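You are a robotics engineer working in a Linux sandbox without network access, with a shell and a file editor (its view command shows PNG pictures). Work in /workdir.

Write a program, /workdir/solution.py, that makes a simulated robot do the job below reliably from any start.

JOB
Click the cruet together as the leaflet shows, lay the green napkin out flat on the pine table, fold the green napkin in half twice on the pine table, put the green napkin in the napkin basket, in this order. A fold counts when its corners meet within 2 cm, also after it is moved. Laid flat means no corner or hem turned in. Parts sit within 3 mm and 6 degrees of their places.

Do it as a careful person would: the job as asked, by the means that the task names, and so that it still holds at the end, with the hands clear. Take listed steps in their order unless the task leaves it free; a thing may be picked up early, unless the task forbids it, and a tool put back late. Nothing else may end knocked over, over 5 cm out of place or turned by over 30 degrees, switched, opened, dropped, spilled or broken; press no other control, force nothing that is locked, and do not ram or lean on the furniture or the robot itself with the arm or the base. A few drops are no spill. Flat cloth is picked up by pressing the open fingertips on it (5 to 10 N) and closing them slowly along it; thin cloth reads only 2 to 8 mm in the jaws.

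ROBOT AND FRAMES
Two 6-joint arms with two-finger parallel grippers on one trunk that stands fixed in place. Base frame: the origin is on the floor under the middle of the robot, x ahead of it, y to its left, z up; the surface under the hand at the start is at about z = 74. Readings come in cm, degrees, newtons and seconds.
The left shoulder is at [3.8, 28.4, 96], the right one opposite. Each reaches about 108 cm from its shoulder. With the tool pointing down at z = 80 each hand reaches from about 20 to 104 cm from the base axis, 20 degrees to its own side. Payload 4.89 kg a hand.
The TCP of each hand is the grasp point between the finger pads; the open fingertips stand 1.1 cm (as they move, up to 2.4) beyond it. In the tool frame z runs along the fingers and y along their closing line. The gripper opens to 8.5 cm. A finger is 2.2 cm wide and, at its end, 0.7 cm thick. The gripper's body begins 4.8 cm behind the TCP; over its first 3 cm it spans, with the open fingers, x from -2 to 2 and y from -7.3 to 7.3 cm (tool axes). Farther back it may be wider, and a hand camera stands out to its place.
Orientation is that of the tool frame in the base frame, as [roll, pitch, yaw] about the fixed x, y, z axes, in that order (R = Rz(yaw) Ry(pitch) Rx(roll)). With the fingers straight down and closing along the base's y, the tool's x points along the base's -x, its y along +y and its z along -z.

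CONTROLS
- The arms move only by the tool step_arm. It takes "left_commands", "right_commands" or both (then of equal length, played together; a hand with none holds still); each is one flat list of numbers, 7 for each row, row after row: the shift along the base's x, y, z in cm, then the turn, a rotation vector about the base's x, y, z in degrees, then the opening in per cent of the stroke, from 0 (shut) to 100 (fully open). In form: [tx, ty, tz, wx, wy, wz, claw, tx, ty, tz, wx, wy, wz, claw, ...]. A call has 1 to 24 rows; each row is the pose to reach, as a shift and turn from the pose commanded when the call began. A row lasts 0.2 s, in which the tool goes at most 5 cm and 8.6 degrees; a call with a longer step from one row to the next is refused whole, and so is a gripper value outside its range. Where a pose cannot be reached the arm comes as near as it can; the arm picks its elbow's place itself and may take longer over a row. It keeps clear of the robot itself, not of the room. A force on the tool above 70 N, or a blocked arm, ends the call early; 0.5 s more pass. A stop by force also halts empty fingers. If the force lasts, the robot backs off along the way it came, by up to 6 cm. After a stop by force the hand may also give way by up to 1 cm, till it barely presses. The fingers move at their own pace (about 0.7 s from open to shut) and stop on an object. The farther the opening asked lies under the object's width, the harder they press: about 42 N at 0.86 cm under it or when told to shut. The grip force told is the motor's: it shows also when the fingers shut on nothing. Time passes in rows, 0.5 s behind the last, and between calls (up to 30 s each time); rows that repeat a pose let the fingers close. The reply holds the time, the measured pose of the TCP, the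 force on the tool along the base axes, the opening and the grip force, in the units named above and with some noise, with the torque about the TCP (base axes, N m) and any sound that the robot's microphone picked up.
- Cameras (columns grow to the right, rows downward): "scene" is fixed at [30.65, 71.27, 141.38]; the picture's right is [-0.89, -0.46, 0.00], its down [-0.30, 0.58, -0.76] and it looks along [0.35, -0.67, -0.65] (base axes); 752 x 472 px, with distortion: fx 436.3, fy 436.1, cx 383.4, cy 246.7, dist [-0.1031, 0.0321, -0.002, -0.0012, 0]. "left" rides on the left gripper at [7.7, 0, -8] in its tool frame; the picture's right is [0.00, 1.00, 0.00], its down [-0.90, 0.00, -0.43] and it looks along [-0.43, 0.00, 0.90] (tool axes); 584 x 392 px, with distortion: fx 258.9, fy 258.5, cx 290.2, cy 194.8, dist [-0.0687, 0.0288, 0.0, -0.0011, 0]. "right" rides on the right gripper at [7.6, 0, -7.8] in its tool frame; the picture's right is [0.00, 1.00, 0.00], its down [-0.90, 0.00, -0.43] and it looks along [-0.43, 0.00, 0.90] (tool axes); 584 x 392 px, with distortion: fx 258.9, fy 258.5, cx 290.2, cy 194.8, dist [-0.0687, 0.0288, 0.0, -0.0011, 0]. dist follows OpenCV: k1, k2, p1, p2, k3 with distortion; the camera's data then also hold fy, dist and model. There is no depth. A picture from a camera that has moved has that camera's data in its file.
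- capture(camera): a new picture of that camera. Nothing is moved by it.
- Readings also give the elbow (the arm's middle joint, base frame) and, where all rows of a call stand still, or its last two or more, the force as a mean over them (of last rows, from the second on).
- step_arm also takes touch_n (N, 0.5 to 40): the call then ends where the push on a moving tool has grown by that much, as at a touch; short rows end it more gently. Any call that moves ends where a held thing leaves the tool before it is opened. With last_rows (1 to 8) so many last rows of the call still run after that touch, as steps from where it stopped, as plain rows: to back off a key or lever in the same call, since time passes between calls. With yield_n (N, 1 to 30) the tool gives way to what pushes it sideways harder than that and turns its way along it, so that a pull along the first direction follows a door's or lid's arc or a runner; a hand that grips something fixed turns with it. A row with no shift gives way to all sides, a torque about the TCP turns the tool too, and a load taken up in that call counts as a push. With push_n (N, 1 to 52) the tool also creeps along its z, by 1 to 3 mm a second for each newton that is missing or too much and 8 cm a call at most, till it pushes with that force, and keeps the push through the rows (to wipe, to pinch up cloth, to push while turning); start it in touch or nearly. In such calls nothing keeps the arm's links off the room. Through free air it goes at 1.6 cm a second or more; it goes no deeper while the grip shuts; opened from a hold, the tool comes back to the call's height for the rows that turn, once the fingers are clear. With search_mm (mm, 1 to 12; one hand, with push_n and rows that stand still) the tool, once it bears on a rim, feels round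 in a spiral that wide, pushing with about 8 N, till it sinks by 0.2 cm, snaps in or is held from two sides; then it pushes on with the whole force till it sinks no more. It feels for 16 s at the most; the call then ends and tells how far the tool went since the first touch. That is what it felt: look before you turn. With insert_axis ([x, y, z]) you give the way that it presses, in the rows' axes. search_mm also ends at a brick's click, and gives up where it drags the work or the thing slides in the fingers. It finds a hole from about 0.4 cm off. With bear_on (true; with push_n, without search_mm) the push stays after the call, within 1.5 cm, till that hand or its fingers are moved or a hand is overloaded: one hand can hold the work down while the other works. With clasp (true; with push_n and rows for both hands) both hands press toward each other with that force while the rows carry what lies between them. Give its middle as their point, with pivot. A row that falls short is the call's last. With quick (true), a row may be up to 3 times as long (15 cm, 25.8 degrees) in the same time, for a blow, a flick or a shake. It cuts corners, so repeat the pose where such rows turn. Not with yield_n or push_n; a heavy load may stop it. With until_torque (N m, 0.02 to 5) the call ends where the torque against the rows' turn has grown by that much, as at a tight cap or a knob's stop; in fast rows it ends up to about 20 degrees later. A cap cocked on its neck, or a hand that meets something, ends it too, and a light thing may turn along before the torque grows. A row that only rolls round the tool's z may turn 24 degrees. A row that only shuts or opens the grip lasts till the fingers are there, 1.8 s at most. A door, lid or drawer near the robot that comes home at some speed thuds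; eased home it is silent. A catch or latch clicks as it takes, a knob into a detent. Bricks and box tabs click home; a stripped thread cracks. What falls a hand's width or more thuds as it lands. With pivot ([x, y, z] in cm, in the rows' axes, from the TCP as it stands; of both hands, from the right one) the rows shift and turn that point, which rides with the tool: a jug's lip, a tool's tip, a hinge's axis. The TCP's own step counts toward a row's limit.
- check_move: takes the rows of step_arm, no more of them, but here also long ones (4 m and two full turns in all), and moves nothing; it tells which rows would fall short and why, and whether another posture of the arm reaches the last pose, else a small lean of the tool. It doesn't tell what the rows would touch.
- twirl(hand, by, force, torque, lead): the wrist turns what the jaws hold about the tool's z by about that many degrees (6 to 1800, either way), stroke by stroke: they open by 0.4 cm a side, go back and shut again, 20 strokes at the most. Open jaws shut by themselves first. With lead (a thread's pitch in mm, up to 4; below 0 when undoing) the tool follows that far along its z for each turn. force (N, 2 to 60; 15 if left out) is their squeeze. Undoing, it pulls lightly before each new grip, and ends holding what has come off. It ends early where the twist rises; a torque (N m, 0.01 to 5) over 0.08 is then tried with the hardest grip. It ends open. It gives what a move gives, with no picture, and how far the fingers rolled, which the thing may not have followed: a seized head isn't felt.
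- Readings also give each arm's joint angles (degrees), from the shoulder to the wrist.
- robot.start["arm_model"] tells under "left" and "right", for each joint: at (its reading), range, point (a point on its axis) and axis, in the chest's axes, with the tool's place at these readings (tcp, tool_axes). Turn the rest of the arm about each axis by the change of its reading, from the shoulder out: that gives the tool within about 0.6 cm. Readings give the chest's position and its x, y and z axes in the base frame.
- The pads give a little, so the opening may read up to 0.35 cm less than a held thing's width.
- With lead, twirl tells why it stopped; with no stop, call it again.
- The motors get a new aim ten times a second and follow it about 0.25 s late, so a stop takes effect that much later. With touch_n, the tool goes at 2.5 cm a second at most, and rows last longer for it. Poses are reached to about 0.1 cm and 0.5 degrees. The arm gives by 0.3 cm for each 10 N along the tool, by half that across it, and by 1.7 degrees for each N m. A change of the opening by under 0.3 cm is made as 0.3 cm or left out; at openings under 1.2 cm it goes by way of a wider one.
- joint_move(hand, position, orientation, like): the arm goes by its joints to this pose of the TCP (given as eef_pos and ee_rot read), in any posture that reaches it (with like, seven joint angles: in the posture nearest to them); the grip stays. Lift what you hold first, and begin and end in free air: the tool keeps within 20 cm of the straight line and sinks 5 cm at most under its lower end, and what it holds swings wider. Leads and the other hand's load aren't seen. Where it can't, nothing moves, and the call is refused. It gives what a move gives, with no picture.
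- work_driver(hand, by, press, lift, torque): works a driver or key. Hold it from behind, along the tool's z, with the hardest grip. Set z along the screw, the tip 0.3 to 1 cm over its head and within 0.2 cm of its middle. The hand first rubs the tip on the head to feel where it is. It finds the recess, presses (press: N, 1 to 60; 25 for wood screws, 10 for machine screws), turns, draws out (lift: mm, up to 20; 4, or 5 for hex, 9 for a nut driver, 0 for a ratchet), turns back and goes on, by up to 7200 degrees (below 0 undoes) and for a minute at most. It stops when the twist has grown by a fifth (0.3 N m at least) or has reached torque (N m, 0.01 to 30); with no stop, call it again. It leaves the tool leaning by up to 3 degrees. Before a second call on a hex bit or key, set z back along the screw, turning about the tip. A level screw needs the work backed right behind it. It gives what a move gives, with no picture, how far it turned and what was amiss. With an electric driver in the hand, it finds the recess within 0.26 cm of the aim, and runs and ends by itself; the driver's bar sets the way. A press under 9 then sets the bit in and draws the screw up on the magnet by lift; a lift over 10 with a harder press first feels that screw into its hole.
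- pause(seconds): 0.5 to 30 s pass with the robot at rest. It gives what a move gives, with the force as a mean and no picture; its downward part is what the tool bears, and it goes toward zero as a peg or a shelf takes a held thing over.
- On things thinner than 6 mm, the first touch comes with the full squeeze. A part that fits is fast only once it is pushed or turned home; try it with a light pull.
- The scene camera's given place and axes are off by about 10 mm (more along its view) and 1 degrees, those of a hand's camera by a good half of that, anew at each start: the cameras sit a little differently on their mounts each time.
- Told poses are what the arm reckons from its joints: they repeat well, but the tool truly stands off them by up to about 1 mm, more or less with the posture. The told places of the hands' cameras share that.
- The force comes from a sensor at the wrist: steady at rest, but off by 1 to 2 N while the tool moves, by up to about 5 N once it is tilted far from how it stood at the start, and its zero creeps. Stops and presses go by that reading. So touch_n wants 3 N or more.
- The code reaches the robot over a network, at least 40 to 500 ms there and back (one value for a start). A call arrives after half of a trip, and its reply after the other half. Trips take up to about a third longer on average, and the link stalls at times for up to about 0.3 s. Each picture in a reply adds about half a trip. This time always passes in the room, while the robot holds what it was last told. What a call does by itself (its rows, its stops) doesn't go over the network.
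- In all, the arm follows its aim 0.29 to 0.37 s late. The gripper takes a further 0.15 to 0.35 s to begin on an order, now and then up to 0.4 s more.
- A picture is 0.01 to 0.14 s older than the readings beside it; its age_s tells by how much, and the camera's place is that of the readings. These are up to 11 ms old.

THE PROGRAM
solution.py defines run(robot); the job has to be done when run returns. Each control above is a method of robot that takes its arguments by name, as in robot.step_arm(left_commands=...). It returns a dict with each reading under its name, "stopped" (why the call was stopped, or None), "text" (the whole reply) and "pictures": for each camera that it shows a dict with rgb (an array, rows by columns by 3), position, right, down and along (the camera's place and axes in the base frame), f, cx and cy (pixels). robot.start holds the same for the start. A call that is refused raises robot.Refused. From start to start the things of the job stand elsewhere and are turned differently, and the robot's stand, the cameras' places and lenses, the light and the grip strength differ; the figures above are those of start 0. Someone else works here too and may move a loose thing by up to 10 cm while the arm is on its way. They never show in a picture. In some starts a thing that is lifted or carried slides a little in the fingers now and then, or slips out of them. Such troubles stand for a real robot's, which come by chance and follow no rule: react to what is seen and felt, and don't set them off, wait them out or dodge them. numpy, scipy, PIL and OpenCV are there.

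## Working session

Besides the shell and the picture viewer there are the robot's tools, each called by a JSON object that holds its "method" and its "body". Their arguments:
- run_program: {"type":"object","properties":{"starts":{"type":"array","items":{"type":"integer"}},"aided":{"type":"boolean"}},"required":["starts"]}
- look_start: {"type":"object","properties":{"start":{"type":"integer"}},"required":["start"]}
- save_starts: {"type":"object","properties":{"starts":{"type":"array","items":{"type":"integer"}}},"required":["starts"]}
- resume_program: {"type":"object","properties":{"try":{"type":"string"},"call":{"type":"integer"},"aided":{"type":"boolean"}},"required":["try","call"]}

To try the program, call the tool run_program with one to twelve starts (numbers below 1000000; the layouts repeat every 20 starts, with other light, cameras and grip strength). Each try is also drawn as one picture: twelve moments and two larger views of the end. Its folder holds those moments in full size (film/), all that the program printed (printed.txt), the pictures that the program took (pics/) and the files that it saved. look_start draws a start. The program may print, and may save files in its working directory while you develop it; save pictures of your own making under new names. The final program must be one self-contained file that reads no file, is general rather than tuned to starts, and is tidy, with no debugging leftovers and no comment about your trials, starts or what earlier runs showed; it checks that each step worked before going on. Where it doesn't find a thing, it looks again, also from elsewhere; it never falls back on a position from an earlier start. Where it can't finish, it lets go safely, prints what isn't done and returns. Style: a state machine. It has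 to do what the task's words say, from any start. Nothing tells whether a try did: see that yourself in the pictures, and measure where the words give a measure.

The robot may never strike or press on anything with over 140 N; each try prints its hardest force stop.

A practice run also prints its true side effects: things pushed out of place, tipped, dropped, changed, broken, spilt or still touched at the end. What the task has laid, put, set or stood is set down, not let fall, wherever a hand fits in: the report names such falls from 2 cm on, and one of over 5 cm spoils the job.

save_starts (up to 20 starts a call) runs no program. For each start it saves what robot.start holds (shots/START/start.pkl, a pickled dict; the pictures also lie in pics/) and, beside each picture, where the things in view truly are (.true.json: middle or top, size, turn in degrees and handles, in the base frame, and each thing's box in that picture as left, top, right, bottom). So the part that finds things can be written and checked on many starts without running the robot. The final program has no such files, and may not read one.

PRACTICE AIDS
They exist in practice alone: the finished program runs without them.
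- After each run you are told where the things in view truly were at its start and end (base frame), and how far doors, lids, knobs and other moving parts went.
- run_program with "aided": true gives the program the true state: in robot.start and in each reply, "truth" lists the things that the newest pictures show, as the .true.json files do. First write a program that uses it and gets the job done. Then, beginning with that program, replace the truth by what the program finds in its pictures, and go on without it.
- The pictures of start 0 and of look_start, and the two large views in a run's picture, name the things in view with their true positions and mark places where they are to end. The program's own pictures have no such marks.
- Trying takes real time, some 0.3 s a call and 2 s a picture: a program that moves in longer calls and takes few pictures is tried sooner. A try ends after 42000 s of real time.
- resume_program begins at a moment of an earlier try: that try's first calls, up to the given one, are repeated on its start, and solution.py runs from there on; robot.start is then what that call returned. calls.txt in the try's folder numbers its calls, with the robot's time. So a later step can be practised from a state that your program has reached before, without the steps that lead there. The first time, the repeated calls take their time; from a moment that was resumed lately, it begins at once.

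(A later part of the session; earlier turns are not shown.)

View /workdir/runs/048_start146/film.png

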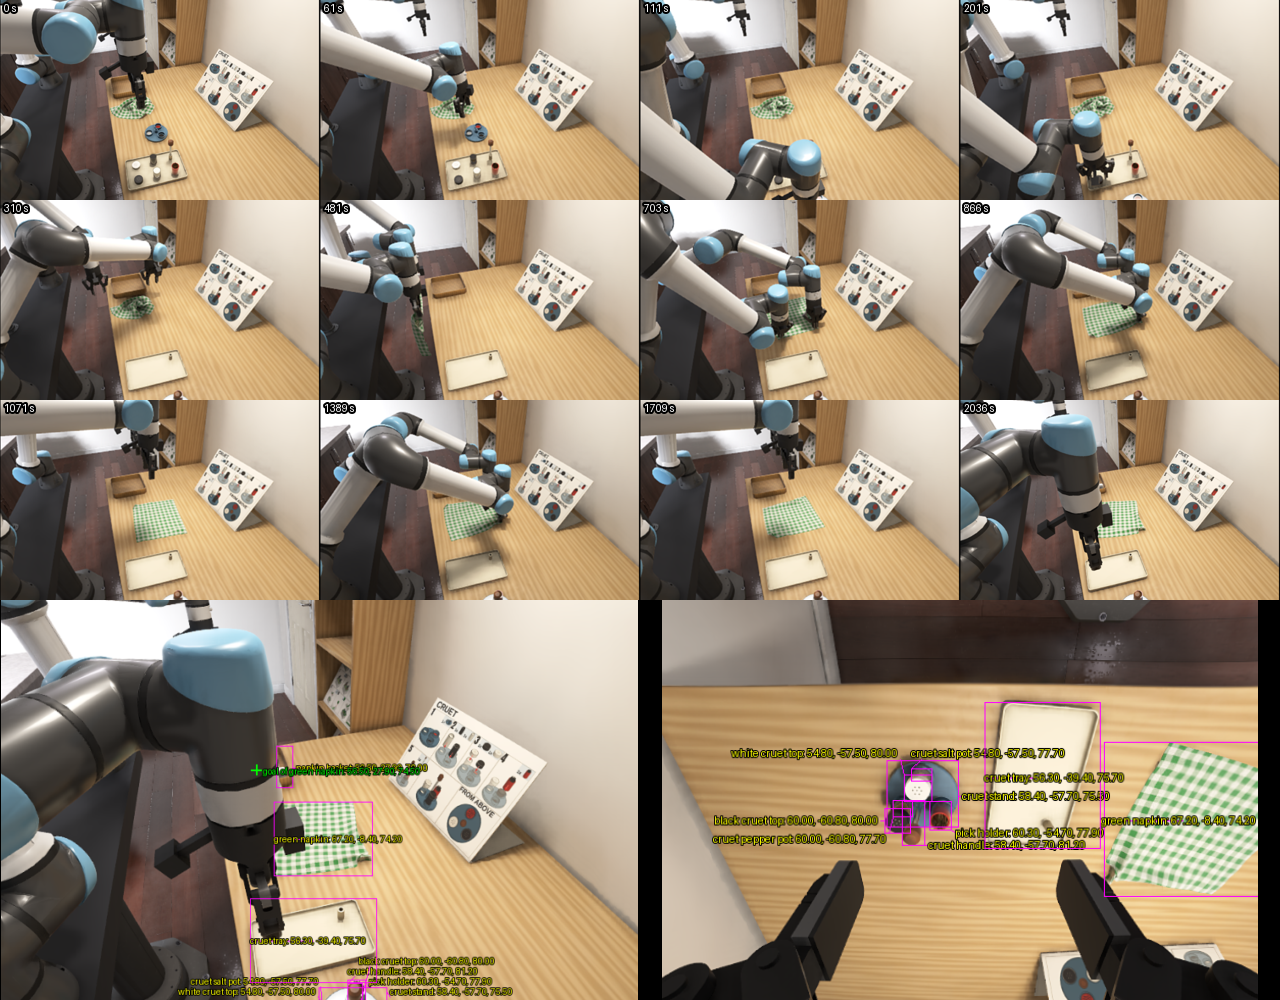

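```bash
cd /workdir; ls; ls runs | tail -30; wc -l src/*; cat tools/dev.py
```

```text
pics
runs
shots
solution.py
src
start0
tools
v
045_start110
045_start113
045_start114
045_start116
045_start119
046_start110
047_start120
047_start124
047_start125
047_start128
047_start129
047_start130
047_start131
047_start132
047_start134
047_start135
047_start137
047_start138
048_start140
048_start141
048_start142
048_start143
048_start144
048_start145
048_start146
048_start147
048_start148
048_start149
048_start150
048_start151
    59 src/00_head.py
   249 src/10_rig.py
   155 src/20_view.py
   207 src/30_scene.py
   238 src/40_cruet.py
   179 src/50_cloth_vision.py
   245 src/60_cloth.py
   319 src/70_napkin.py
   224 src/90_main.py
   121 src/dev_base.py
   110 src/old_60_cloth.txt
   212 src/old_70_napkin.txt
    35 src/x0.py
    28 src/x1.py
    79 src/x10.py
   113 src/x11.py
    15 src/x12.py
    27 src/x13.py
    26 src/x14.py
    16 src/x15.py
     5 src/x16.py
    58 src/x17.py
    12 src/x18.py
    14 src/x19.py
    33 src/x2.py
    21 src/x20.py
    21 src/x21.py
    21 src/x22.py
    19 src/x23.py
    23 src/x24.py
     5 src/x25.py
     5 src/x26.py
    14 src/x27.py
     6 src/x28.py
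    29 src/x29.py
    60 src/x3.py
     5 src/x30.py
     9 src/x31.py
    15 src/x32.py
    23 src/x4.py
    25 src/x5.py
    25 src/x6.py
    59 src/x7.py
    20 src/x8.py
    44 src/x9.py
    25 src/xb.py
    13 src/xl.py
    18 src/xr.py
    51 src/xs.py
     1 src/xv.py
  3336 total
import sys,glob,json,os,types,pickle,numpy as np,cv2
_s=''.join(open(m).read() for m in sorted(glob.glob('/workdir/src/[0-9][0-9]_*.py'))).replace("open('log.txt', 'w')","__import__('sys').stdout if __import__('os').environ.get('V') else open('/dev/null','w')")
exec(compile(_s,'sol','exec'),globals())
def load(path,mount=np.zeros(6),wood=np.zeros(3),opening=8.5,holding=False):
    d=json.load(open(path.replace('.png','.json'))); d['rgb']=cv2.imread(path)[:,:,::-1].copy()
    return View(d,mount,wood,opening,holding)
def truth0(i):
    th={}
    for c in ('scene','left','right'):
        for t in json.load(open(f'/workdir/shots/{i%20}/pics/000_{c}.true.json'))['things']: th[t['name']]=t
    return th
def sheet(ims,cols,path='/workdir/v/a.png',s=1):
    ims=[np.dstack([i]*3) if i.ndim==2 else i for i in ims]
    ims=[cv2.resize(np.clip(i,0,255).astype(np.uint8),None,fx=s,fy=s,interpolation=cv2.INTER_AREA if s<1 else cv2.INTER_CUBIC) for i in ims]
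    H=max(i.shape[0] for i in ims); W=max(i.shape[1] for i in ims)
    ims=[cv2.copyMakeBorder(i,0,H-i.shape[0]+2,0,W-i.shape[1]+2,0) for i in ims]
    while len(ims)%cols: ims.append(ims[0]*0)
    cv2.imwrite(path,np.vstack([np.hstack(ims[i:i+cols]) for i in range(0,len(ims),cols)])[:,:,::-1])

np.set_printoptions(precision=2,suppress=True,linewidth=200)
def show(tone,wood=np.log([225,180,115])): return np.clip(np.exp(tone+wood)-6,0,255)[::-1,::-1]
def heat(m,lo=0,hi=1): return cv2.applyColorMap(np.clip((np.asarray(m,float)[::-1,::-1]-lo)/(hi-lo)*255,0,255).astype(np.uint8),cv2.COLORMAP_VIRIDIS)[:,:,::-1]
def views(run,h):
    m,w=pickle.load(open('/workdir/v/cal.pkl','rb'))[run,h]
    return [load(f,m,w) for f in sorted(glob.glob(f'/workdir/runs/{run}/pics/*_{h}.png'))]
RUNS=[(f'012_start{i}',i) for i in (3,21,22,24,25,26,27,38)]
def rundir(r): return glob.glob(f'/workdir/runs/{r}*')[0]
def pic(run,n,opening=8.5,holding=False,cal=True):
    """n as in the log"""
    d=rundir(run); f=picfile(run,n); h=f.split('_')[-1][:-4]
    if cal and h!='scene': m,w=pickle.load(open(f'{d}/cal.pkl','rb')); return load(f,m[h],w[h],opening,holding)
    return load(f)
def loglines(run): return open(rundir(run)+'/log.txt').read().split('\n')
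def pics_before(L,i,k=2): return [int(x.split()[1]) for x in L[:i] if x.startswith('   pic') and 'scene' not in x][-k:]
def picfile(run,n):
    ns=[int(x.split()[1]) for x in loglines(run) if x.startswith('   pic')]
    fs=sorted((f for f in glob.glob(rundir(run)+'/pics/*.png') if not f.split('/')[-1].startswith('000')),key=lambda f:int(f.split('/')[-1].split('_')[0]))
    return fs[len(fs)-len(ns)+ns.index(n)]
def topview(v,sh,z=74.3,O=None):
    t,seen=v.sample(sh.points(z)); im=np.ascontiguousarray(np.clip(np.exp(t+np.log([200,160,105]))-6,0,255).astype(np.uint8)); im[~seen]//=3
    if O is not None:
        for p in sh.cell(O.points): cv2.circle(im,(int(p[1]),int(p[0])),1,(0,0,255),-1)
    return im[::-1,::-1]
def edge_of(run): return truth0(int(run.split('start')[1]))['pine table']['top'][0]-41
```

```bash
cd /workdir; cat src/70_napkin.py
```

```text
# ---------------------------------------------------------------- spreading and folding the napkin

OVERHANG = 1.7
BASKET_FLOOR = TABLE + 0.5
FLAP = 3.5  # how far beyond the fingertips a held hem comes to lie


class Napkin:
    """Works on the napkin in the lane between the basket and the tray."""

    def __init__(self, rig, edge, basket, tray):
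        self.rig, self.hands = rig, Hands(rig)
        self.edge, self.basket, self.tray = edge, basket, tray
        self.chance = np.random.default_rng(0)
        self.slipped, self.shunned, self.unturned = False, [], 0
        self.misses, self.play = 0, np.zeros(2)
        NAP[:] = [self]  # DEV

    def lane(self, depth):
        """The middle of the lane, so far from the table's edge."""
        left = min(post[0][1] for post in self.basket.posts())
        right = max(post[0][1] for post in self.tray.posts())
        return np.array([self.edge + depth, max((left + right) / 2, left - 22)])

    def room(self, pose, opening):
        return clearance(pose.pos, yaw_of(pose.rot), opening, self.basket.posts() + self.tray.posts())

    def see(self, target=None, z=TABLE + 0.2, beyond=0.0):
        """Look at the napkin with both hands, from further places where a part of it is hidden."""
        rig, views = self.rig, []
        target = self.lane(23) if target is None else target
        for shift, spread, distance in ((7, 12, 46), (-2, 20, 46), (12, 9, 48)):
            poses = {h: within_reach(h, camera_pose(at(target + [shift, spread * SIDE[h]], TABLE), distance, 0, 3))
                     ._replace(opening=WIDE) for h in HANDS}
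            if rig.travel(poses):
                rig.separate()
                rig.travel(poses)
            views += [rig.look(h) for h in HANDS]
            patch = green_patch(views, Sheet(target, 50, 0.4), self.edge)
            if len(patch):
                self.outline = Outline(views, patch.mean(0), self.edge, z, beyond)
                if self.outline.whole:
                    self.basket, self.tray = (find_box(views, box, self.edge, box.centre, 12) or box
                                              for box in (self.basket, self.tray))
                    report(self)  # DEV
                    return self.outline
        raise Trouble('the napkin is not to be found')

    def see_folded(self):
        return self.see(self.track(15), TABLE + 0.4, 5.0)

    def in_lane(self):
        points = self.outline.points
        return self.basket.gap(points).min() > -0.5 and self.tray.gap(points).min() > -0.5

    # -- laying flat

    def hem_grips(self, flaws):
        """Pinches at both ends of the longest stretch of hem in view, at true corners if there are any and away
        from the flaws, and whether the napkin is to be laid away from the robot (1) or toward it (-1).
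        The more often it has been laid without being turned, the more a hem at its side is preferred."""
        outline = self.outline
        count, step = len(outline.points), outline.STEP
        corner = outline.cornerness()
        ends = sorted({*np.flatnonzero(corner), *range(0, count, 6)})
        hem, bends = (np.cumsum(np.tile(values, 2)) for values in (outline.hemlike * step, corner))
        liking = self.chance.uniform(0, 2, count) - 3 * (outline.points[:, 0] < 35)
        for flaw in flaws:
            liking -= 8 * (np.linalg.norm(outline.points - flaw, axis=1) < 8)
        choices = []
        for i, j in product(ends, ends):
            last = i + (j - i) % count
            chord, arc = norm(outline.points[i] - outline.points[j]), (last - i) * step
            if chord > 17 and arc < 36:
                score = 0.5 * (hem[last] - hem[i]) + 0.5 * chord - 1.5 * max(arc - SIZE, 0) + liking[i] + liking[j]
                score -= max(arc - 24, 0) * (1 - min(corner[i], corner[j]))
                score += 8 * (corner[i] + corner[j]) - 12 * (bends[last - 14] - bends[i + 14])
                score -= 5 * self.unturned * (abs(outline.points[i, 1] - outline.points[j, 1]) > 0.8 * chord)
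                choices += [(score + 1.5 * sense, sense, i, j) for sense in (1, -1)]
        for score, sense, i, j in sorted(choices, reverse=True)[:600]:
            # The cloth has to trail on the side of the pinches on which it lies, or its hem doubles back.
            pinches = self.hem_pinches([outline.grip_at(j, -1), outline.grip_at(i, 1)][::sense])
            if pinches and self.worth_trying(pinches):
                log('GRIPS', score, corner[i], corner[j], [(p.point - self.lane(0)).round(1).tolist() + [round(p.yaw)] for p in pinches.values()])  # DEV
                return pinches, sense
        return None

    def hem_pinches(self, grips):
        """The pinches for the left and right hand's grips (place and way along the hem), or None if they don't fit."""
        line = grips[0][0] - grips[1][0]
        turn = wrap(bearing(line) - 90)
        twists = [wrap(bearing(-SIDE[h] * way) - bearing(line)) for h, (_, way) in zip(HANDS, grips)]
        if abs(turn) > 105 or norm(line) < 13.4 or max(np.abs(twists)) > 70:
            return None
        pinches = {h: Pinch(np.maximum(point, [self.edge + 1.4 + 2 * abs(way[0]), -np.inf]), turn + twist,
                            still=way * np.clip((norm(line) - 14.5) / 4, 0, 1))
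                   for h, (point, way), twist in zip(HANDS, grips, twists)}
        poses = pinch_poses(pinches, TABLE).values()
        fits = all(self.room(pose, pose.opening) > 0.3 and -pose.rot[2, 2] > np.cos(np.radians(25)) for pose in poses)
        return pinches if fits and hand_gap(*poses) > 0.3 else None

    def worth_trying(self, pinches):
        """Whether the arms get there, and no such pinches have been tried since the napkin last moved."""
        points = np.array([p.point for p in pinches.values()])
        if any(np.abs(points - tried).max() < 3 for tried in self.shunned):
            return False
        self.shunned.append(points)
        return not self.rig.arms_clash(approach_poses(pinches), pinch_poses(pinches, TABLE))

    def stations(self, *places):
        """Stations for the held line across the lane, given by their distance from the table's edge and their height."""
        return [(self.lane(depth), height, 90) for depth, height in places]

    def lay_out(self, pinches, sense):
        """Hang the napkin from its hem and draw it over the table's edge or along the table, which smooths it."""
        hands = self.hands
        if not (hands.come_over(pinches) and hands.take(pinches)):
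            return
        self.shunned, self.unturned = [], (self.unturned + 1) * (abs(hands.angle - 90) < 37)
        if sense > 0:
            hang, draw = ((-3, 33), (-3, 15)), ((22, 15), (29, 4), (35, 1))
        else:
            hang, draw = ((41, 33), (42, 30)), ((40, 25), (27, 11), (14, 3), (max(3.5, 39 - self.edge), 1))
        between = (hands.centre + self.lane(18)) / 2
        rise = [(hands.centre, 4, hands.angle), (between, 31, hands.angle), (self.lane(18), 33, 90)]
        if (hands.lead(rise, speed=18) and hands.stretch(SIZE - 3)
                and hands.lead(self.stations(*hang), speed=16, hold=2) and hands.lead(self.stations(*draw), speed=12)):
            report(self, 'held')  # DEV
            hands.unpinch()
        else:
            self.trail()

    def trail(self):
        """Lay down in the lane whatever the hands still hold."""
        rig, hands = self.rig, self.hands
        held, self.slipped, self.shunned = hands.holding(), True, []
        log('TRAIL', held)  # DEV
        free = [h for h in hands.hands if h not in held]
        if free:
            rig.move({h: [Pose(rig.pos(h) + [0, 5 * SIDE[h], 5], None, 3.0)] for h in free})
            rig.park(*free)
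        if held:
            hands.find_line()
            angle = 90 if hands.half else hands.angle
            hands.lead([(hands.centre, max(hands.height, 30), hands.angle), (self.lane(11), 32, angle)], speed=18)
            if hands.holding():
                hands.lead([(self.lane(12), 24, angle), (self.lane(30), 3, angle), (self.lane(35), 1, angle)], speed=14)
            hands.let_go(held, 3.0)

    def shake_out(self, corner):
        """Lift the napkin by its top layer near a corner so that its folds fall open, and lay it in the lane."""
        outline = self.outline
        places = outline.sheet.xy[::6, ::6][outline.depth[::6, ::6] > min(3, 0.7 * outline.depth.max())]
        places = places[(np.abs(self.basket.gap(places)) > 5) & (np.abs(self.tray.gap(places)) > 3.5)
                        & (places[:, 0] > self.edge + 2)]
        if not len(places):
            raise Trouble('the napkin lies where no hand can pinch it')
        point = places[cKDTree(places).query(outline.corners()[corner])[1]]
        floor = TABLE + 0.5 * (self.basket.gap(point) < 0 or self.tray.gap(point) < 0)
        pinches = {'left' if point[1] > 0 else 'right': Pinch(point, 0.0)}
        if self.hands.come_over(pinches, floor + 5) and self.hands.take(pinches, 6, floor):
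            self.trail()

    # -- folding

    def centred(self, pinches, line, slack):
        """The pinches, each set on the napkin's middle line by its own hand's camera; None if that is over slack away."""
        way, along, better = across(line), np.arange(-20, 20, 0.05), {}
        for h, p in pinches.items():
            outline = Outline([self.rig.look(h)], p.point, self.edge)
            starts = p.point - SIDE[h] * np.arange(0.5, 3.6, 0.25)[:, None] * line
            covered = outline.sheet.read(outline.mask, starts[:, None] + along[:, None] * way) > 0.5
            near, far = np.median(along[covered.argmax(1)]), np.median(along[::-1][covered[:, ::-1].argmax(1)])
            log('SIGHT', h, near, far, far - near, (near + far) / 2, p.point + (near + far) / 2 * way - self.lane(0))  # DEV
            if not FLAT - 2.5 < far - near < FLAT + 0.9 or abs(near + far) / 2 > slack:
                return None
            better[h] = p._replace(point=p.point + (near + far) / 2 * way)
        return better

    def track(self, depth):
        """Where in the lane both hands can work at the table's edge: as nearly straight ahead as the basket allows."""
        return np.array([self.edge + depth, min(self.lane(0)[1] + 11.5, -1.0)])

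    def fold_once(self):
        """Lift the napkin by its middle line and lay the hanging halves down together, the crease to the left."""
        hands, corners = self.hands, self.outline.fit()
        middles = sorted((self.outline.nearest((corners[k] + corners[k - 1]) / 2) for k in range(4)), key=lambda p: -p[1])
        ends = middles[0], middles[-1]
        line = unit(ends[0] - ends[1])
        pinches = {h: Pinch(end - 1.5 * SIDE[h] * line, bearing(line) - 180, 5.2) for h, end in zip(HANDS, ends)}
        pinches = hands.come_over(pinches, TABLE + 9) and self.centred(pinches, line, 1.5)
        if not (pinches and hands.take(pinches, 8.5, aim_anew=lambda missed: self.centred(missed, line, 0.7))):
            return
        report(self, 'gathered')  # DEV

        # Drawing the crease low over the table evens out the two layers; then one end goes out over the edge.
        stations = [(self.track(FLAT / 2 + inside) + aside * LEFT, height, 180) for inside, aside, height in
                    ((1, -18, 17), (1, -18, 14), (1, -4, 1.8), (1, -1, 0.5), (1, 1.5, 0.5), (-OVERHANG, 5, 0.6))]
        if not (hands.lead([(hands.centre, 17, hands.angle), stations[0]], speed=12, hold=2)
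                and hands.lead(stations[1:3], -15 * LEFT, speed=10) and hands.lead(stations[3:], -15 * LEFT, speed=5)):
            return self.trail()
        self.slipped, self.misses, hands.double = False, 0, min(self.rig.width(h) for h in HANDS)
        report(self, 'laid')  # DEV
        hands.let_go(HANDS, onward=1.5 * LEFT)
        report(self, 'released')  # DEV

    def end_pinches(self, right, left, shift=0.0):
        """Pinches that close along the lane, just inside the corners of one end of the folded napkin."""
        return {h: Pinch(corner + 1.4 * unit(other - corner) + shift * AHEAD, -90.0 * SIDE[h], 0.0)
                for h, corner, other in zip(HANDS, (left, right), (right, left))}

    def overhang(self):
        """How far the folded napkin stands out over the table's edge where the left and the right hand take it."""
        right, _, _, left = self.outline.fit()
        x, y = self.outline.points.T
        near = x < min(right[0], left[0]) + 6
        return self.edge - np.array([np.median(x[near][np.argsort(np.abs(y[near] - place))[:9]])
                                     for place in (left[1] - 2.2, right[1] + 2.2)])

    def push_to_edge(self):
        """Push the twice folded napkin out over the table's edge; some of what a push falls short is added to the next."""
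        _, right, left, _ = self.outline.fit()
        steps = OVERHANG + 0.3 - self.overhang() + self.play
        self.hands.push(self.end_pinches(right, left, 2.2), {h: -step * AHEAD for h, step in zip(HANDS, steps)})
        self.see_folded()
        self.play += 0.45 * np.clip(OVERHANG + 0.3 - self.overhang(), -1, 1)

    def take_end(self, layers):
        right, _, _, left = self.outline.fit()
        pinches = self.end_pinches(np.array([self.edge, right[1]]), np.array([self.edge, left[1]]))
        taken = self.hands.take_overhang(pinches, self.overhang().max(), layers)
        self.misses = 0 if taken else self.misses + 1
        return taken

    def on_track(self, *places):
        return [(self.track(depth), height, 90) for depth, height in places]

    def lying_end(self):
        """The middle of the strip's end that lies on the table while the other one is held up."""
        points = Outline([self.rig.look(h) for h in HANDS], self.track(8), self.edge, TABLE + 0.3, 3.0).points
        end = points[points[:, 0] < points[:, 0].min() + 5]
        middle = (end[:, 1].min() + end[:, 1].max()) / 2
        return np.array([np.median(end[np.abs(end[:, 1] - middle) < 5, 0]), middle - 0.55])

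    def fold_again(self):
        """Hang the strip from its near end, draw it back on to the table and swing that end over on to the other one."""
        hands, drawn, radius = self.hands, FLAT - 3.8, FLAT / 2 - 2.9
        if not self.take_end(2):
            return
        report(self, 'gathered')  # DEV
        rise = [(drawn + 0.5 - radius, 0.8) + radius * heading(angle) for angle in (30, 60, 90)]
        if not (hands.lead(self.on_track((3, 8)), speed=18) and hands.hold_layers(2)
                and hands.lead(self.on_track((8, 24), (3, 31), (-3, 31), (-3, 16)), speed=18, hold=1)
                and hands.lead(self.on_track((15, 14), (drawn - 4, 5), (drawn, 3), *rise), speed=12, hold=1)):
            return self.trail()
        report(self, 'top')  # DEV

        # Where the strip lies askew, it is held askew: the hands have to turn twice as far.
        end = self.lying_end()
        way = unit(self.track(drawn) - end)
        log('END', end - self.lane(0), bearing(way))  # DEV
        fall = [(end + (FLAT / 2 - (FLAT / 2 - FLAP) * np.sin(np.radians(angle))) * way,
                 max(0.8 + radius * np.cos(np.radians(angle)), 1.6), 90 + bearing(way) * (1 + angle / 90))
                for angle in (15, 40, 65, 90)]
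        if not hands.lead(fall, -TILT * across(heading(fall[-1][2])), speed=8):
            return self.trail()
        report(self, 'laid')  # DEV
        hands.set_hem_down(-way, 1.4, TABLE)
        self.play = np.array([1.6, 1.75])

    def stow(self):
        """Take the folded napkin by its hems and draw it over the rim into the basket. Returns whether it was laid there."""
        hands = self.hands
        if not self.take_end(4):
            return False
        report(self, 'gathered')  # DEV
        if not (hands.lead(self.on_track((2, 6), (7, 11), (12.5, 13)), speed=12, hold=1) and hands.hold_layers(4)
                and hands.lead(self.on_track((12, 20)) + self.basket_stations((-7, 22)), speed=14, hold=1)):
            return self.trail()
        report(self, 'over')  # DEV
        views = [self.rig.look(h) for h in HANDS]
        self.basket = find_box(views, self.basket, self.edge, self.basket.centre, 12) or self.basket
        onward = heading(wrap(self.basket.yaw, 90))
        if not (hands.lead(self.basket_stations((-13, 20), (-13, 14.5)), speed=14, hold=1)
                and hands.lead(self.basket_stations((-9, 10), (-4, 6.5), (1, 4.5), (4, 2.1)), -15 * onward, speed=8)):
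            return self.trail()
        report(self, 'laid')  # DEV
        hands.set_hem_down(onward, 2.0, BASKET_FLOOR)
        return True

    def press_crease(self):
        """Pressing the second crease flat evens out the two halves; it is left out where the rim is in the way."""
        right, _, _, left = self.outline.fit()
        pinches = self.end_pinches(right, left, 0.8)
        if all(self.room(pose, 0.0) > 0.5 for pose in pinch_poses(pinches, BASKET_FLOOR).values()):
            self.hands.press(pinches, BASKET_FLOOR)

    def lies_in_basket(self):
        outline = self.see(self.basket.centre + [4, -4], BASKET_FLOOR + 0.5)
        return self.basket.gap(outline.points).max() < 0

    def basket_stations(self, *places):
        """Stations for the held line across the basket, given by their distance beyond its middle and their height."""
        yaw = wrap(self.basket.yaw, 90)
        return [(self.basket.centre + depth * heading(yaw), height, yaw + 90) for depth, height in places]


def report(n, tag=None):  # DEV
    if tag and TRUTH: n.rig.note(n.rig.robot.capture(camera='scene')); log('   pic', n.rig.robot._n, 'scene')  # DEV
    if tag in VAR.get('shots', ()): [n.rig.look(h) for h in HANDS]  # DEV
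    t = TRUTH.get('green napkin')  # DEV
    if t:  # DEV
        c = np.array(t['own_corners']); d = sorted(round(norm(p - q), 1) for p, q in combinations(c, 2))  # DEV
        log('NAP', tag or 'seen', (c - at(NAP[0].lane(0), TABLE)).round(1), 'top', round(t.get('top_z', 0) - 74, 1), 'open', t.get('lies_open'), 'd', d, 'lane', NAP[0].lane(0))  # DEV
    return True  # DEV
NAP = []  # DEV
VAR = dict(shots=())  # DEV
```

```bash
cd /workdir; cat src/90_main.py; cat src/50_cloth_vision.py
```

```text
# ---------------------------------------------------------------- the job

class Job:
    """The state machine: each state does one step, checks it and returns the next state."""

    def __init__(self, robot):
        self.rig = Rig(robot)
        self.done, self.handlings, self.snapped = 0, 0, False
        self.areas, self.flaws = [], None
        self.tries = Counter()

    def attempt(self, what, limit):
        self.tries[what] += 1
        if self.tries[what] > limit:
            raise Trouble(f'{what} failed {limit} times')

    def survey(self):
        self.attempt('finding the things', 4)
        rig, turn = self.rig, self.tries['finding the things'] - 1
        ahead, spread = ((60, 26), (54, 20), (66, 32), (50, 34))[turn]
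        rig.travel({h: within_reach(h, camera_pose([ahead, spread * SIDE[h] - 12, TABLE], 46, 0, 25.5 - 5 * turn))
                    ._replace(opening=WIDE) for h in HANDS})
        self.views = {}
        for hand in HANDS:
            rig.wood[hand] = np.zeros(3)
            view = rig.look(hand)
            rig.wood[hand] = wood_tone(view)
            view.tone -= np.float32(rig.wood[hand])
            self.views[hand] = [view]
        views, sheet = [views[0] for views in self.views.values()], Sheet((65, -10), 60, 0.4)
        edge = find_table_edge(views)
        self.patch = [] if edge is None else green_patch(views, sheet, edge + 1)
        return self.calibrate if len(self.patch) * sheet.step ** 2 > 40 else self.survey

    def calibrate(self):
        rig, target = self.rig, at(self.patch.mean(0), TABLE + 1)
        for hand, other in (HANDS, HANDS[::-1]):
            if rig.mount[hand].any():
                self.views[hand][0].remount(rig.mount[hand])
                continue
            rig.park(other)
            for yaw, pitch, distance, aside in ((0, 25, 30, 16), (60, 25, 28, -10), (60, -5, 28, 0),
                                                (0, 25, 28, -16), (-60, 25, 28, 10), (-60, -5, 28, 0)):
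                self.views[hand].append(rig.view(hand, target + aside * down(yaw)[:, 1], distance, yaw, pitch))
            mount = find_mount(self.views[hand])
            if mount is None:
                return self.survey
            rig.mount[hand] = mount
        __import__('pickle').dump((rig.mount, rig.wood), open('cal.pkl', 'wb'))  # DEV
        return self.find_things

    def find_things(self):
        views = [views[0] for views in self.views.values()]
        self.edge = find_table_edge(views)
        if self.edge is None:
            return self.survey
        middle = (self.edge + 25, -10)
        self.basket, tray = (find_box(views, box, self.edge, middle, 55) for box in (BASKET, TRAY))
        stand = find_disc(views, self.edge, middle, 55)
        if self.basket is None or tray is None or stand is None:
            return self.survey
        self.rig.park('left')
        self.cruet = Cruet(self.rig, self.edge, tray, stand)
        self.cruet.see_parts()
        return self.make_room

    def make_room(self):
        """The stand is set up beside the tray, so that the napkin can be spread without touching it."""
        if self.cruet.stand_is_aside():
            if SKIP: return self.begin_napkin  # DEV
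            return self.fetch_part
        self.attempt('moving the stand', 6)
        self.cruet.carry_stand(self.patch)
        return self.make_room

    def fetch_part(self):
        cruet = self.cruet
        self.part = part = PARTS[len(cruet.seated)]
        self.attempt(f'seating the {part.name}', 6)
        if part not in cruet.places:
            cruet.see_parts(wide=self.tries[f'seating the {part.name}'] > 2)
        if part not in cruet.places:
            return self.check_part
        if cruet.pick(part):
            self.handlings = 0
            return self.seat_part
        del cruet.places[part]
        return self.fetch_part

    def seat_part(self):
        cruet, part = self.cruet, self.part
        if not cruet.bring(part):
            cruet.let_go(part)
            return self.fetch_part
        self.handlings += 1
        deep, self.snapped = cruet.seat(part)
        if not (deep or self.snapped) and cruet.holds() and self.handlings < 2:
            cruet.draw_back(part)
            return self.seat_part
        place = self.rig.pos(cruet.HAND)[:2]
        cruet.let_go(part)
        if part.snaps and not self.snapped:
            self.snapped = cruet.press(part, place)
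        return self.check_part

    def check_part(self):
        cruet, part = self.cruet, self.part
        if not cruet.sits(part):
            return self.fetch_part
        if part.snaps and not self.snapped:
            self.attempt(f'pressing the {part.name} home', 2)
            self.snapped = cruet.press(part, cruet.sockets[part.socket])
            return self.check_part
        cruet.seated.append(part)
        self.snapped = False
        if len(cruet.seated) < len(PARTS):
            return self.fetch_part
        return self.begin_napkin

    def begin_napkin(self):
        self.done = 1
        self.napkin = Napkin(self.rig, self.edge, self.basket, self.cruet.tray)
        self.napkin.see()
        return self.check_flat

    def check_flat(self):
        napkin = self.napkin
        self.flaws = napkin.outline.flaws() if napkin.in_lane() else None
        flat = self.flaws is not None and not self.flaws
        self.done = 2 if flat else 1
        return self.fold_once if flat else self.lay_out

    def lay_out(self):
        self.attempt('laying the napkin flat', 36)
        napkin = self.napkin
        self.areas.append(napkin.outline.area / SIZE ** 2)
        stuck = len(self.areas) > 3 and max(self.areas[-3:]) < min(0.65, max(self.areas[:-3]) + 0.03)
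        grips = napkin.hem_grips(self.flaws or ()) if napkin.in_lane() and not stuck else None
        if grips is None:
            return self.shake_out
        napkin.lay_out(*grips)
        napkin.see()
        return self.check_flat

    def shake_out(self):
        self.attempt('shaking the napkin out', 12)
        self.napkin.shake_out(0 if self.done > 2 else self.tries['shaking the napkin out'] % 4)
        self.done, self.areas = 1, []
        self.napkin.see()
        return self.check_flat

    def fold_once(self):
        self.attempt('folding the napkin', 8)
        self.napkin.fold_once()
        outline = self.napkin.see_folded()
        if outline.area > 0.6 * SIZE ** 2:
            self.napkin.see()
            return self.check_flat
        self.done, self.handlings = 3, 0
        return self.check_overhang

    def check_overhang(self):
        """All layers of the folded napkin can be taken only where they stand out over the table's edge."""
        napkin = self.napkin
        overhang = napkin.overhang()
        log('OVERHANG', overhang)  # DEV
        self.handlings += 1
        folded = napkin.outline.is_folded(FLAT if self.done == 3 else FLAT / 2)
        if napkin.slipped or napkin.misses > 1 or not folded or overhang.max() > 3.5 or self.handlings > 8:
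            return self.shake_out
        if self.done == 3:
            return self.fold_again if overhang.min() > 1.0 else self.shake_out
        return self.stow if overhang.min() > (1.7 if napkin.misses else 1.25) else self.push_to_edge

    def push_to_edge(self):
        self.attempt('pushing the napkin to the edge', 16)
        self.napkin.push_to_edge()
        return self.check_overhang

    def fold_again(self):
        self.attempt('folding the napkin again', 12)
        self.napkin.fold_again()
        if self.napkin.see_folded().area < 0.33 * SIZE ** 2:
            self.done = 4
        return self.check_overhang

    def stow(self):
        self.attempt('putting the napkin in the basket', 8)
        napkin = self.napkin
        if not napkin.stow():
            napkin.see_folded()
            return self.check_overhang
        if napkin.lies_in_basket():
            napkin.press_crease()
        return self.check_basket

    def check_basket(self):
        if not (self.napkin.lies_in_basket() and self.napkin.outline.is_folded(FLAT / 2, BASKET_FLOOR)):
            return self.shake_out
        self.done = 5
        return None


STEPS = ('click the cruet together', 'lay the napkin flat', 'fold it once', 'fold it again', 'put it in the basket')


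SKIP, CAP = 0, 2500  # DEV
def run(robot):
    job = Job(robot)
    state = job.survey
    try:
        while state:
            log('STATE', state.__name__, job.rig.reply['time'], robot._n)  # DEV
            if job.rig.reply['time'] > CAP and job.done < 2: break  # DEV
            state = state()
    except Exception as trouble:
        log(__import__('traceback').format_exc())  # DEV
        print('Stopped:', trouble)
        job.rig.set_down()
    job.rig.park(*HANDS)
    left = STEPS[job.done:]
    print('Not done: ' + '; '.join(left) if left else 'All done.')


# ---------------------------------------------------------------- seeing the napkin

SIZE = 30.0
FLAT = 29.3  # the napkin's side as it lies


def is_green(tone, sigma=1.0):
    return blur(tone[..., 1] - np.maximum(tone[..., 0], tone[..., 2] - 0.48), sigma) > 0.31


def disc(radius):
    return cv2.getStructuringElement(cv2.MORPH_ELLIPSE, (2 * int(round(radius)) + 1,) * 2)


def morph(mask, operation, radius):
    return cv2.morphologyEx(mask.astype(np.uint8), operation, disc(radius)) > 0


def largest(mask):
    labels, count = ndimage.label(mask)
    return labels == 1 + np.argmax(np.bincount(labels.ravel())[1:]) if count else mask > 0


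def green_patch(views, sheet, edge):
    """The places on the table that the napkin roughly covers."""
    green = is_green(mean_tone(views, sheet.points(TABLE + 0.5)), 0.6)
    return sheet.xy[largest(morph(green & in_reach(sheet.xy, edge, 48), cv2.MORPH_CLOSE, 1.5 / sheet.step))]


def local_mean(image, weights, sigma, spare=1e-9):
    small = lambda layer: cv2.resize(np.float32(layer), None, fx=0.25, fy=0.25, interpolation=cv2.INTER_AREA)
    mean = blur(small(image * weights), sigma / 4) / (blur(small(weights), sigma / 4) + spare)
    return cv2.resize(mean, image.shape[::-1])


class Outline:
    """The napkin's outline on a level, as points at even steps, anticlockwise.
    It is followed over the table's edge for as far as `beyond`."""

    STEP = 0.25

    def __init__(self, views, centre, edge, z=TABLE + 0.2, beyond=0.0):
        self.views = views
        self.sheet = sheet = Sheet(centre, 30, 0.125)
        cells = 1 / sheet.step
        samples = [view.sample(sheet.points(z)) for view in views]
        checks = [morph(seen & is_green(tone), cv2.MORPH_CLOSE, 1.5 * cells) for tone, seen in samples]
        green = largest(np.any(checks, axis=0) & in_reach(sheet.xy, edge, 48))
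        on_table = sheet.xy[..., 0] > edge
        near = ndimage.binary_fill_holes(morph(green, cv2.MORPH_DILATE, 1.3 * cells)) & on_table
        core = morph(near, cv2.MORPH_ERODE, 2.3 * cells)
        near |= ~on_table & (sheet.xy[..., 0] > edge - beyond) & near[np.argmax(on_table[:, 0]) + int(cells)]
        cloth, known, weave = near.copy(), ~near, 0j * near
        for (tone, seen), checked in zip(samples, checks):
            if not (seen & core).any():
                continue
            # Glare pales the wood as much as the white checks are, so a place is judged against the table round it.
            cool = blur(tone[..., 1:].mean(-1) - tone[..., 0], 1.0)
            wood, woven = local_mean(cool, seen & on_table & ~near, cells, 0.002), local_mean(cool, seen & core, 2 * cells)
            pale = cool - wood > np.maximum(0.38 * (woven - wood), 0.27 * woven)
            pale &= morph(checked | ~seen, cv2.MORPH_DILATE, 1.3 * cells)
            lit = blur(tone[..., 1], 1.0) > local_mean(tone[..., 1], seen & core, 1.5 * cells) - 0.7
            cloth &= ~seen | ((pale | checked) & (on_table | lit))
            known |= seen
            bend = blur(tone[..., 0], 0.5 * cells)
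            for _ in range(2):
                bend = np.gradient(bend, axis=0) + 1j * np.gradient(bend, axis=1)
            weave += morph(seen, cv2.MORPH_ERODE, cells) * bend ** 2 / (np.abs(bend) + 1e-6)
        cloth = morph(morph(cloth & known, cv2.MORPH_OPEN, 0.15 * cells), cv2.MORPH_CLOSE, 0.9 * cells)
        self.mask = ndimage.binary_fill_holes(largest(cloth))
        self.area = self.mask.sum() * sheet.step ** 2
        self.whole = self.area > 40 and not (morph(self.mask, cv2.MORPH_DILATE, 2) & ~known).any()
        if self.area > 40:
            self._trace(weave * morph(self.mask, cv2.MORPH_ERODE, 0.8 * cells))

    def _trace(self, weave):
        sheet = self.sheet
        self.depth = ndimage.distance_transform_edt(self.mask) * sheet.step
        rim = cv2.findContours(self.mask.astype(np.uint8), cv2.RETR_EXTERNAL, cv2.CHAIN_APPROX_NONE)[0][0]
        rim = ndimage.gaussian_filter1d(sheet.place(rim[:, 0, ::-1]) @ [1, 1j], 1.5, mode='wrap')
        way = np.r_[0, np.cumsum(np.abs(np.roll(rim, -1) - rim))]
        rim = np.interp(np.arange(0, way[-1], self.STEP), way, np.r_[rim, rim[0]])
        self.points = np.column_stack([rim.real, rim.imag])

        def ahead(length):
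            return np.roll(rim, -int(length / self.STEP))

        self.turn = np.angle((ahead(2.5) - ahead(0.5)) / (ahead(-0.5) - ahead(-2.5)), deg=True)
        tangent = np.exp(1j * np.angle(ahead(1.25) - ahead(-1.25)))
        inside = rim + 1.5j * tangent
        parts = [sheet.read(blur(part, 1.1 / sheet.step), np.column_stack([inside.real, inside.imag]))
                 for part in (weave.real, weave.imag, np.abs(weave))]
        self.hemlike = np.clip(((parts[0] + 1j * parts[1]) / tangent ** 4).real / (0.7 * parts[2] + 1e-6), -1, 1)

    def fit(self):
        """The corners of a rectangle laid on the outline, anticlockwise from the near right one."""
        rim = self.points @ [1, 1j]
        chords = np.roll(rim, -16) - rim
        axis = np.exp(0.25j * np.angle((chords ** 4).sum()))
        local, along = rim / axis, chords / axis
        sides = [np.median((local / out).real[(along / out).imag > 0.7 * np.abs(along)]) for out in (1, 1j, -1, -1j)]
        middle = (sides[0] - sides[2] + 1j * (sides[1] - sides[3])) / 2
        self.extent = np.array([sides[0] + sides[2], sides[1] + sides[3]])
        length, width = self.extent
        corners = axis * (middle + np.array([-1 - 1j, 1 - 1j, 1 + 1j, -1 + 1j]).view(float).reshape(4, 2) @ [length / 2, 0.5j * width])
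        return np.column_stack([corners.real, corners.imag])

    def corners(self):
        """The points that stand out farthest toward the rectangle's corners."""
        ideal = self.fit()
        outward = [unit(ideal[k] - ideal[k - 1]) + unit(ideal[k] - ideal[k - 3]) for k in range(4)]
        return self.points[np.argmax(self.points @ np.transpose(outward), axis=0)]

    def nearest(self, point):
        return self.points[np.argmin(np.linalg.norm(self.points - point, axis=1))]

    def cornerness(self):
        """At the outline's sharp bends, how much they look like the napkin's own corners; elsewhere 0."""
        legs = ndimage.uniform_filter1d(self.hemlike, 10, mode='wrap')
        woven = np.minimum(np.roll(legs, 10), np.roll(legs, -10)).clip(0, 1)
        turn = ndimage.gaussian_filter1d(self.turn, 2, mode='wrap')
        peaks = turn == ndimage.maximum_filter1d(turn, 17, mode='wrap')
        return peaks * ((turn - 35) / 40).clip(0, 1) * (0.3 + 0.7 * woven)

    def grip_at(self, index, sense):
        """Where to pinch next to a point of the outline, and the way from there along the hem."""
        start, first, last = (self.points[(index + sense * steps) % len(self.points)] for steps in (0, 4, 24))
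        way = unit(last - first)
        inward = sense * across(way)
        for along, inside in sorted(product((3.3, 3.9, 4.5, 5.1), (1.2, 1.7, 2.2, 2.8)), key=sum):
            point = start + along * way + ((first - start) @ inward + inside) * inward
            if self.sheet.read(self.depth, np.array([point - 2.3 * way, point + 2.3 * way])).min() > 0.6:
                break
        return point, way

    def agreement(self, point, radius, z):
        """How alike two pictures show the cloth round a point, if it lies at that height."""
        sheet = Sheet(point, radius, 0.1)
        (first, seen), (second, also_seen) = (view.sample(sheet.points(z)) for view in self.views[-2:])
        patch = seen & also_seen & (np.linalg.norm(sheet.xy - point, axis=-1) < radius)
        return np.corrcoef(blur(first[..., 0], 2)[patch], blur(second[..., 0], 2)[patch])[0, 1] if patch.sum() > 100 else 1.0

    def level(self):
        """The height at which the cloth lies in the middle of the outline."""
        return max(TABLE + np.arange(-0.3, 3.6, 0.1), key=lambda z: self.agreement(self.fit().mean(0), 4.5, z))

    def faults(self):
        """For each corner of the fitted rectangle: by how much it is blunt, and how far the side before it strays."""
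        ideal, blunt, astray = self.fit(), [], []
        for k in range(4):
            side = ideal[k - 1] - ideal[k]
            along, inward = ((self.points - ideal[k]) @ np.array([unit(side), unit(ideal[k - 3] - ideal[k])]).T).T
            legs = [np.median(np.r_[b[(np.abs(a - 5) < 2) & (np.abs(b) < 3)], 0]) for a, b in ((along, inward), (inward, along))]
            blunt.append(((along + inward).min() - sum(legs)) / np.sqrt(2))
            astray.append(np.abs(inward[(along > 2) & (along < norm(side) - 2) & (inward < 6)]).max(initial=0))
        return np.array(blunt), np.array(astray)

    def flaws(self):
        """For a napkin that is nearly flat, the places where a corner or hem is turned in or curled up; otherwise None."""
        points = self.corners()
        sides = np.linalg.norm(points - np.roll(points, 1, axis=0), axis=1)
        log('FLAT?', round(self.area / 900, 3), self.extent, 'sides', sides)  # DEV
        if self.area < 0.927 * SIZE ** 2 or self.extent.min() < SIZE - 1.7 or sides.min() < SIZE - 7:
            return None
        (blunt, astray), level = self.faults(), self.level()
        lying = np.array([self.agreement(point + 1.3 * unit(points.mean(0) - point), 1.3, level + 0.05) for point in points])
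        log('LYING', lying, level, 'blunt', blunt, 'astray', astray)  # DEV
        middles = (points + np.roll(points, 1, axis=0)) / 2
        return [*points[(blunt > 0.95) | (lying < 0.8)], *middles[(astray > 0.85) | (sides < SIZE - 2.9)]]

    def is_folded(self, length, floor=TABLE):
        """Whether it lies low on that floor as a neat rectangle of that length and half the napkin's width."""
        (blunt, astray), level = self.faults(), self.level() - floor
        misfit = self.extent - [length, FLAT / 2]
        log('FOLDED?', self.extent, 'blunt', blunt, 'astray', astray, 'level', level)  # DEV
        rounded = 1.6 if length > FLAT / 2 else 1.1  # the corners of two layers droop at the table's edge
        return -1.3 < misfit.min() and misfit.max() < 0.8 and blunt.max() < rounded and astray.max() < 0.65 and level < 0.95
```

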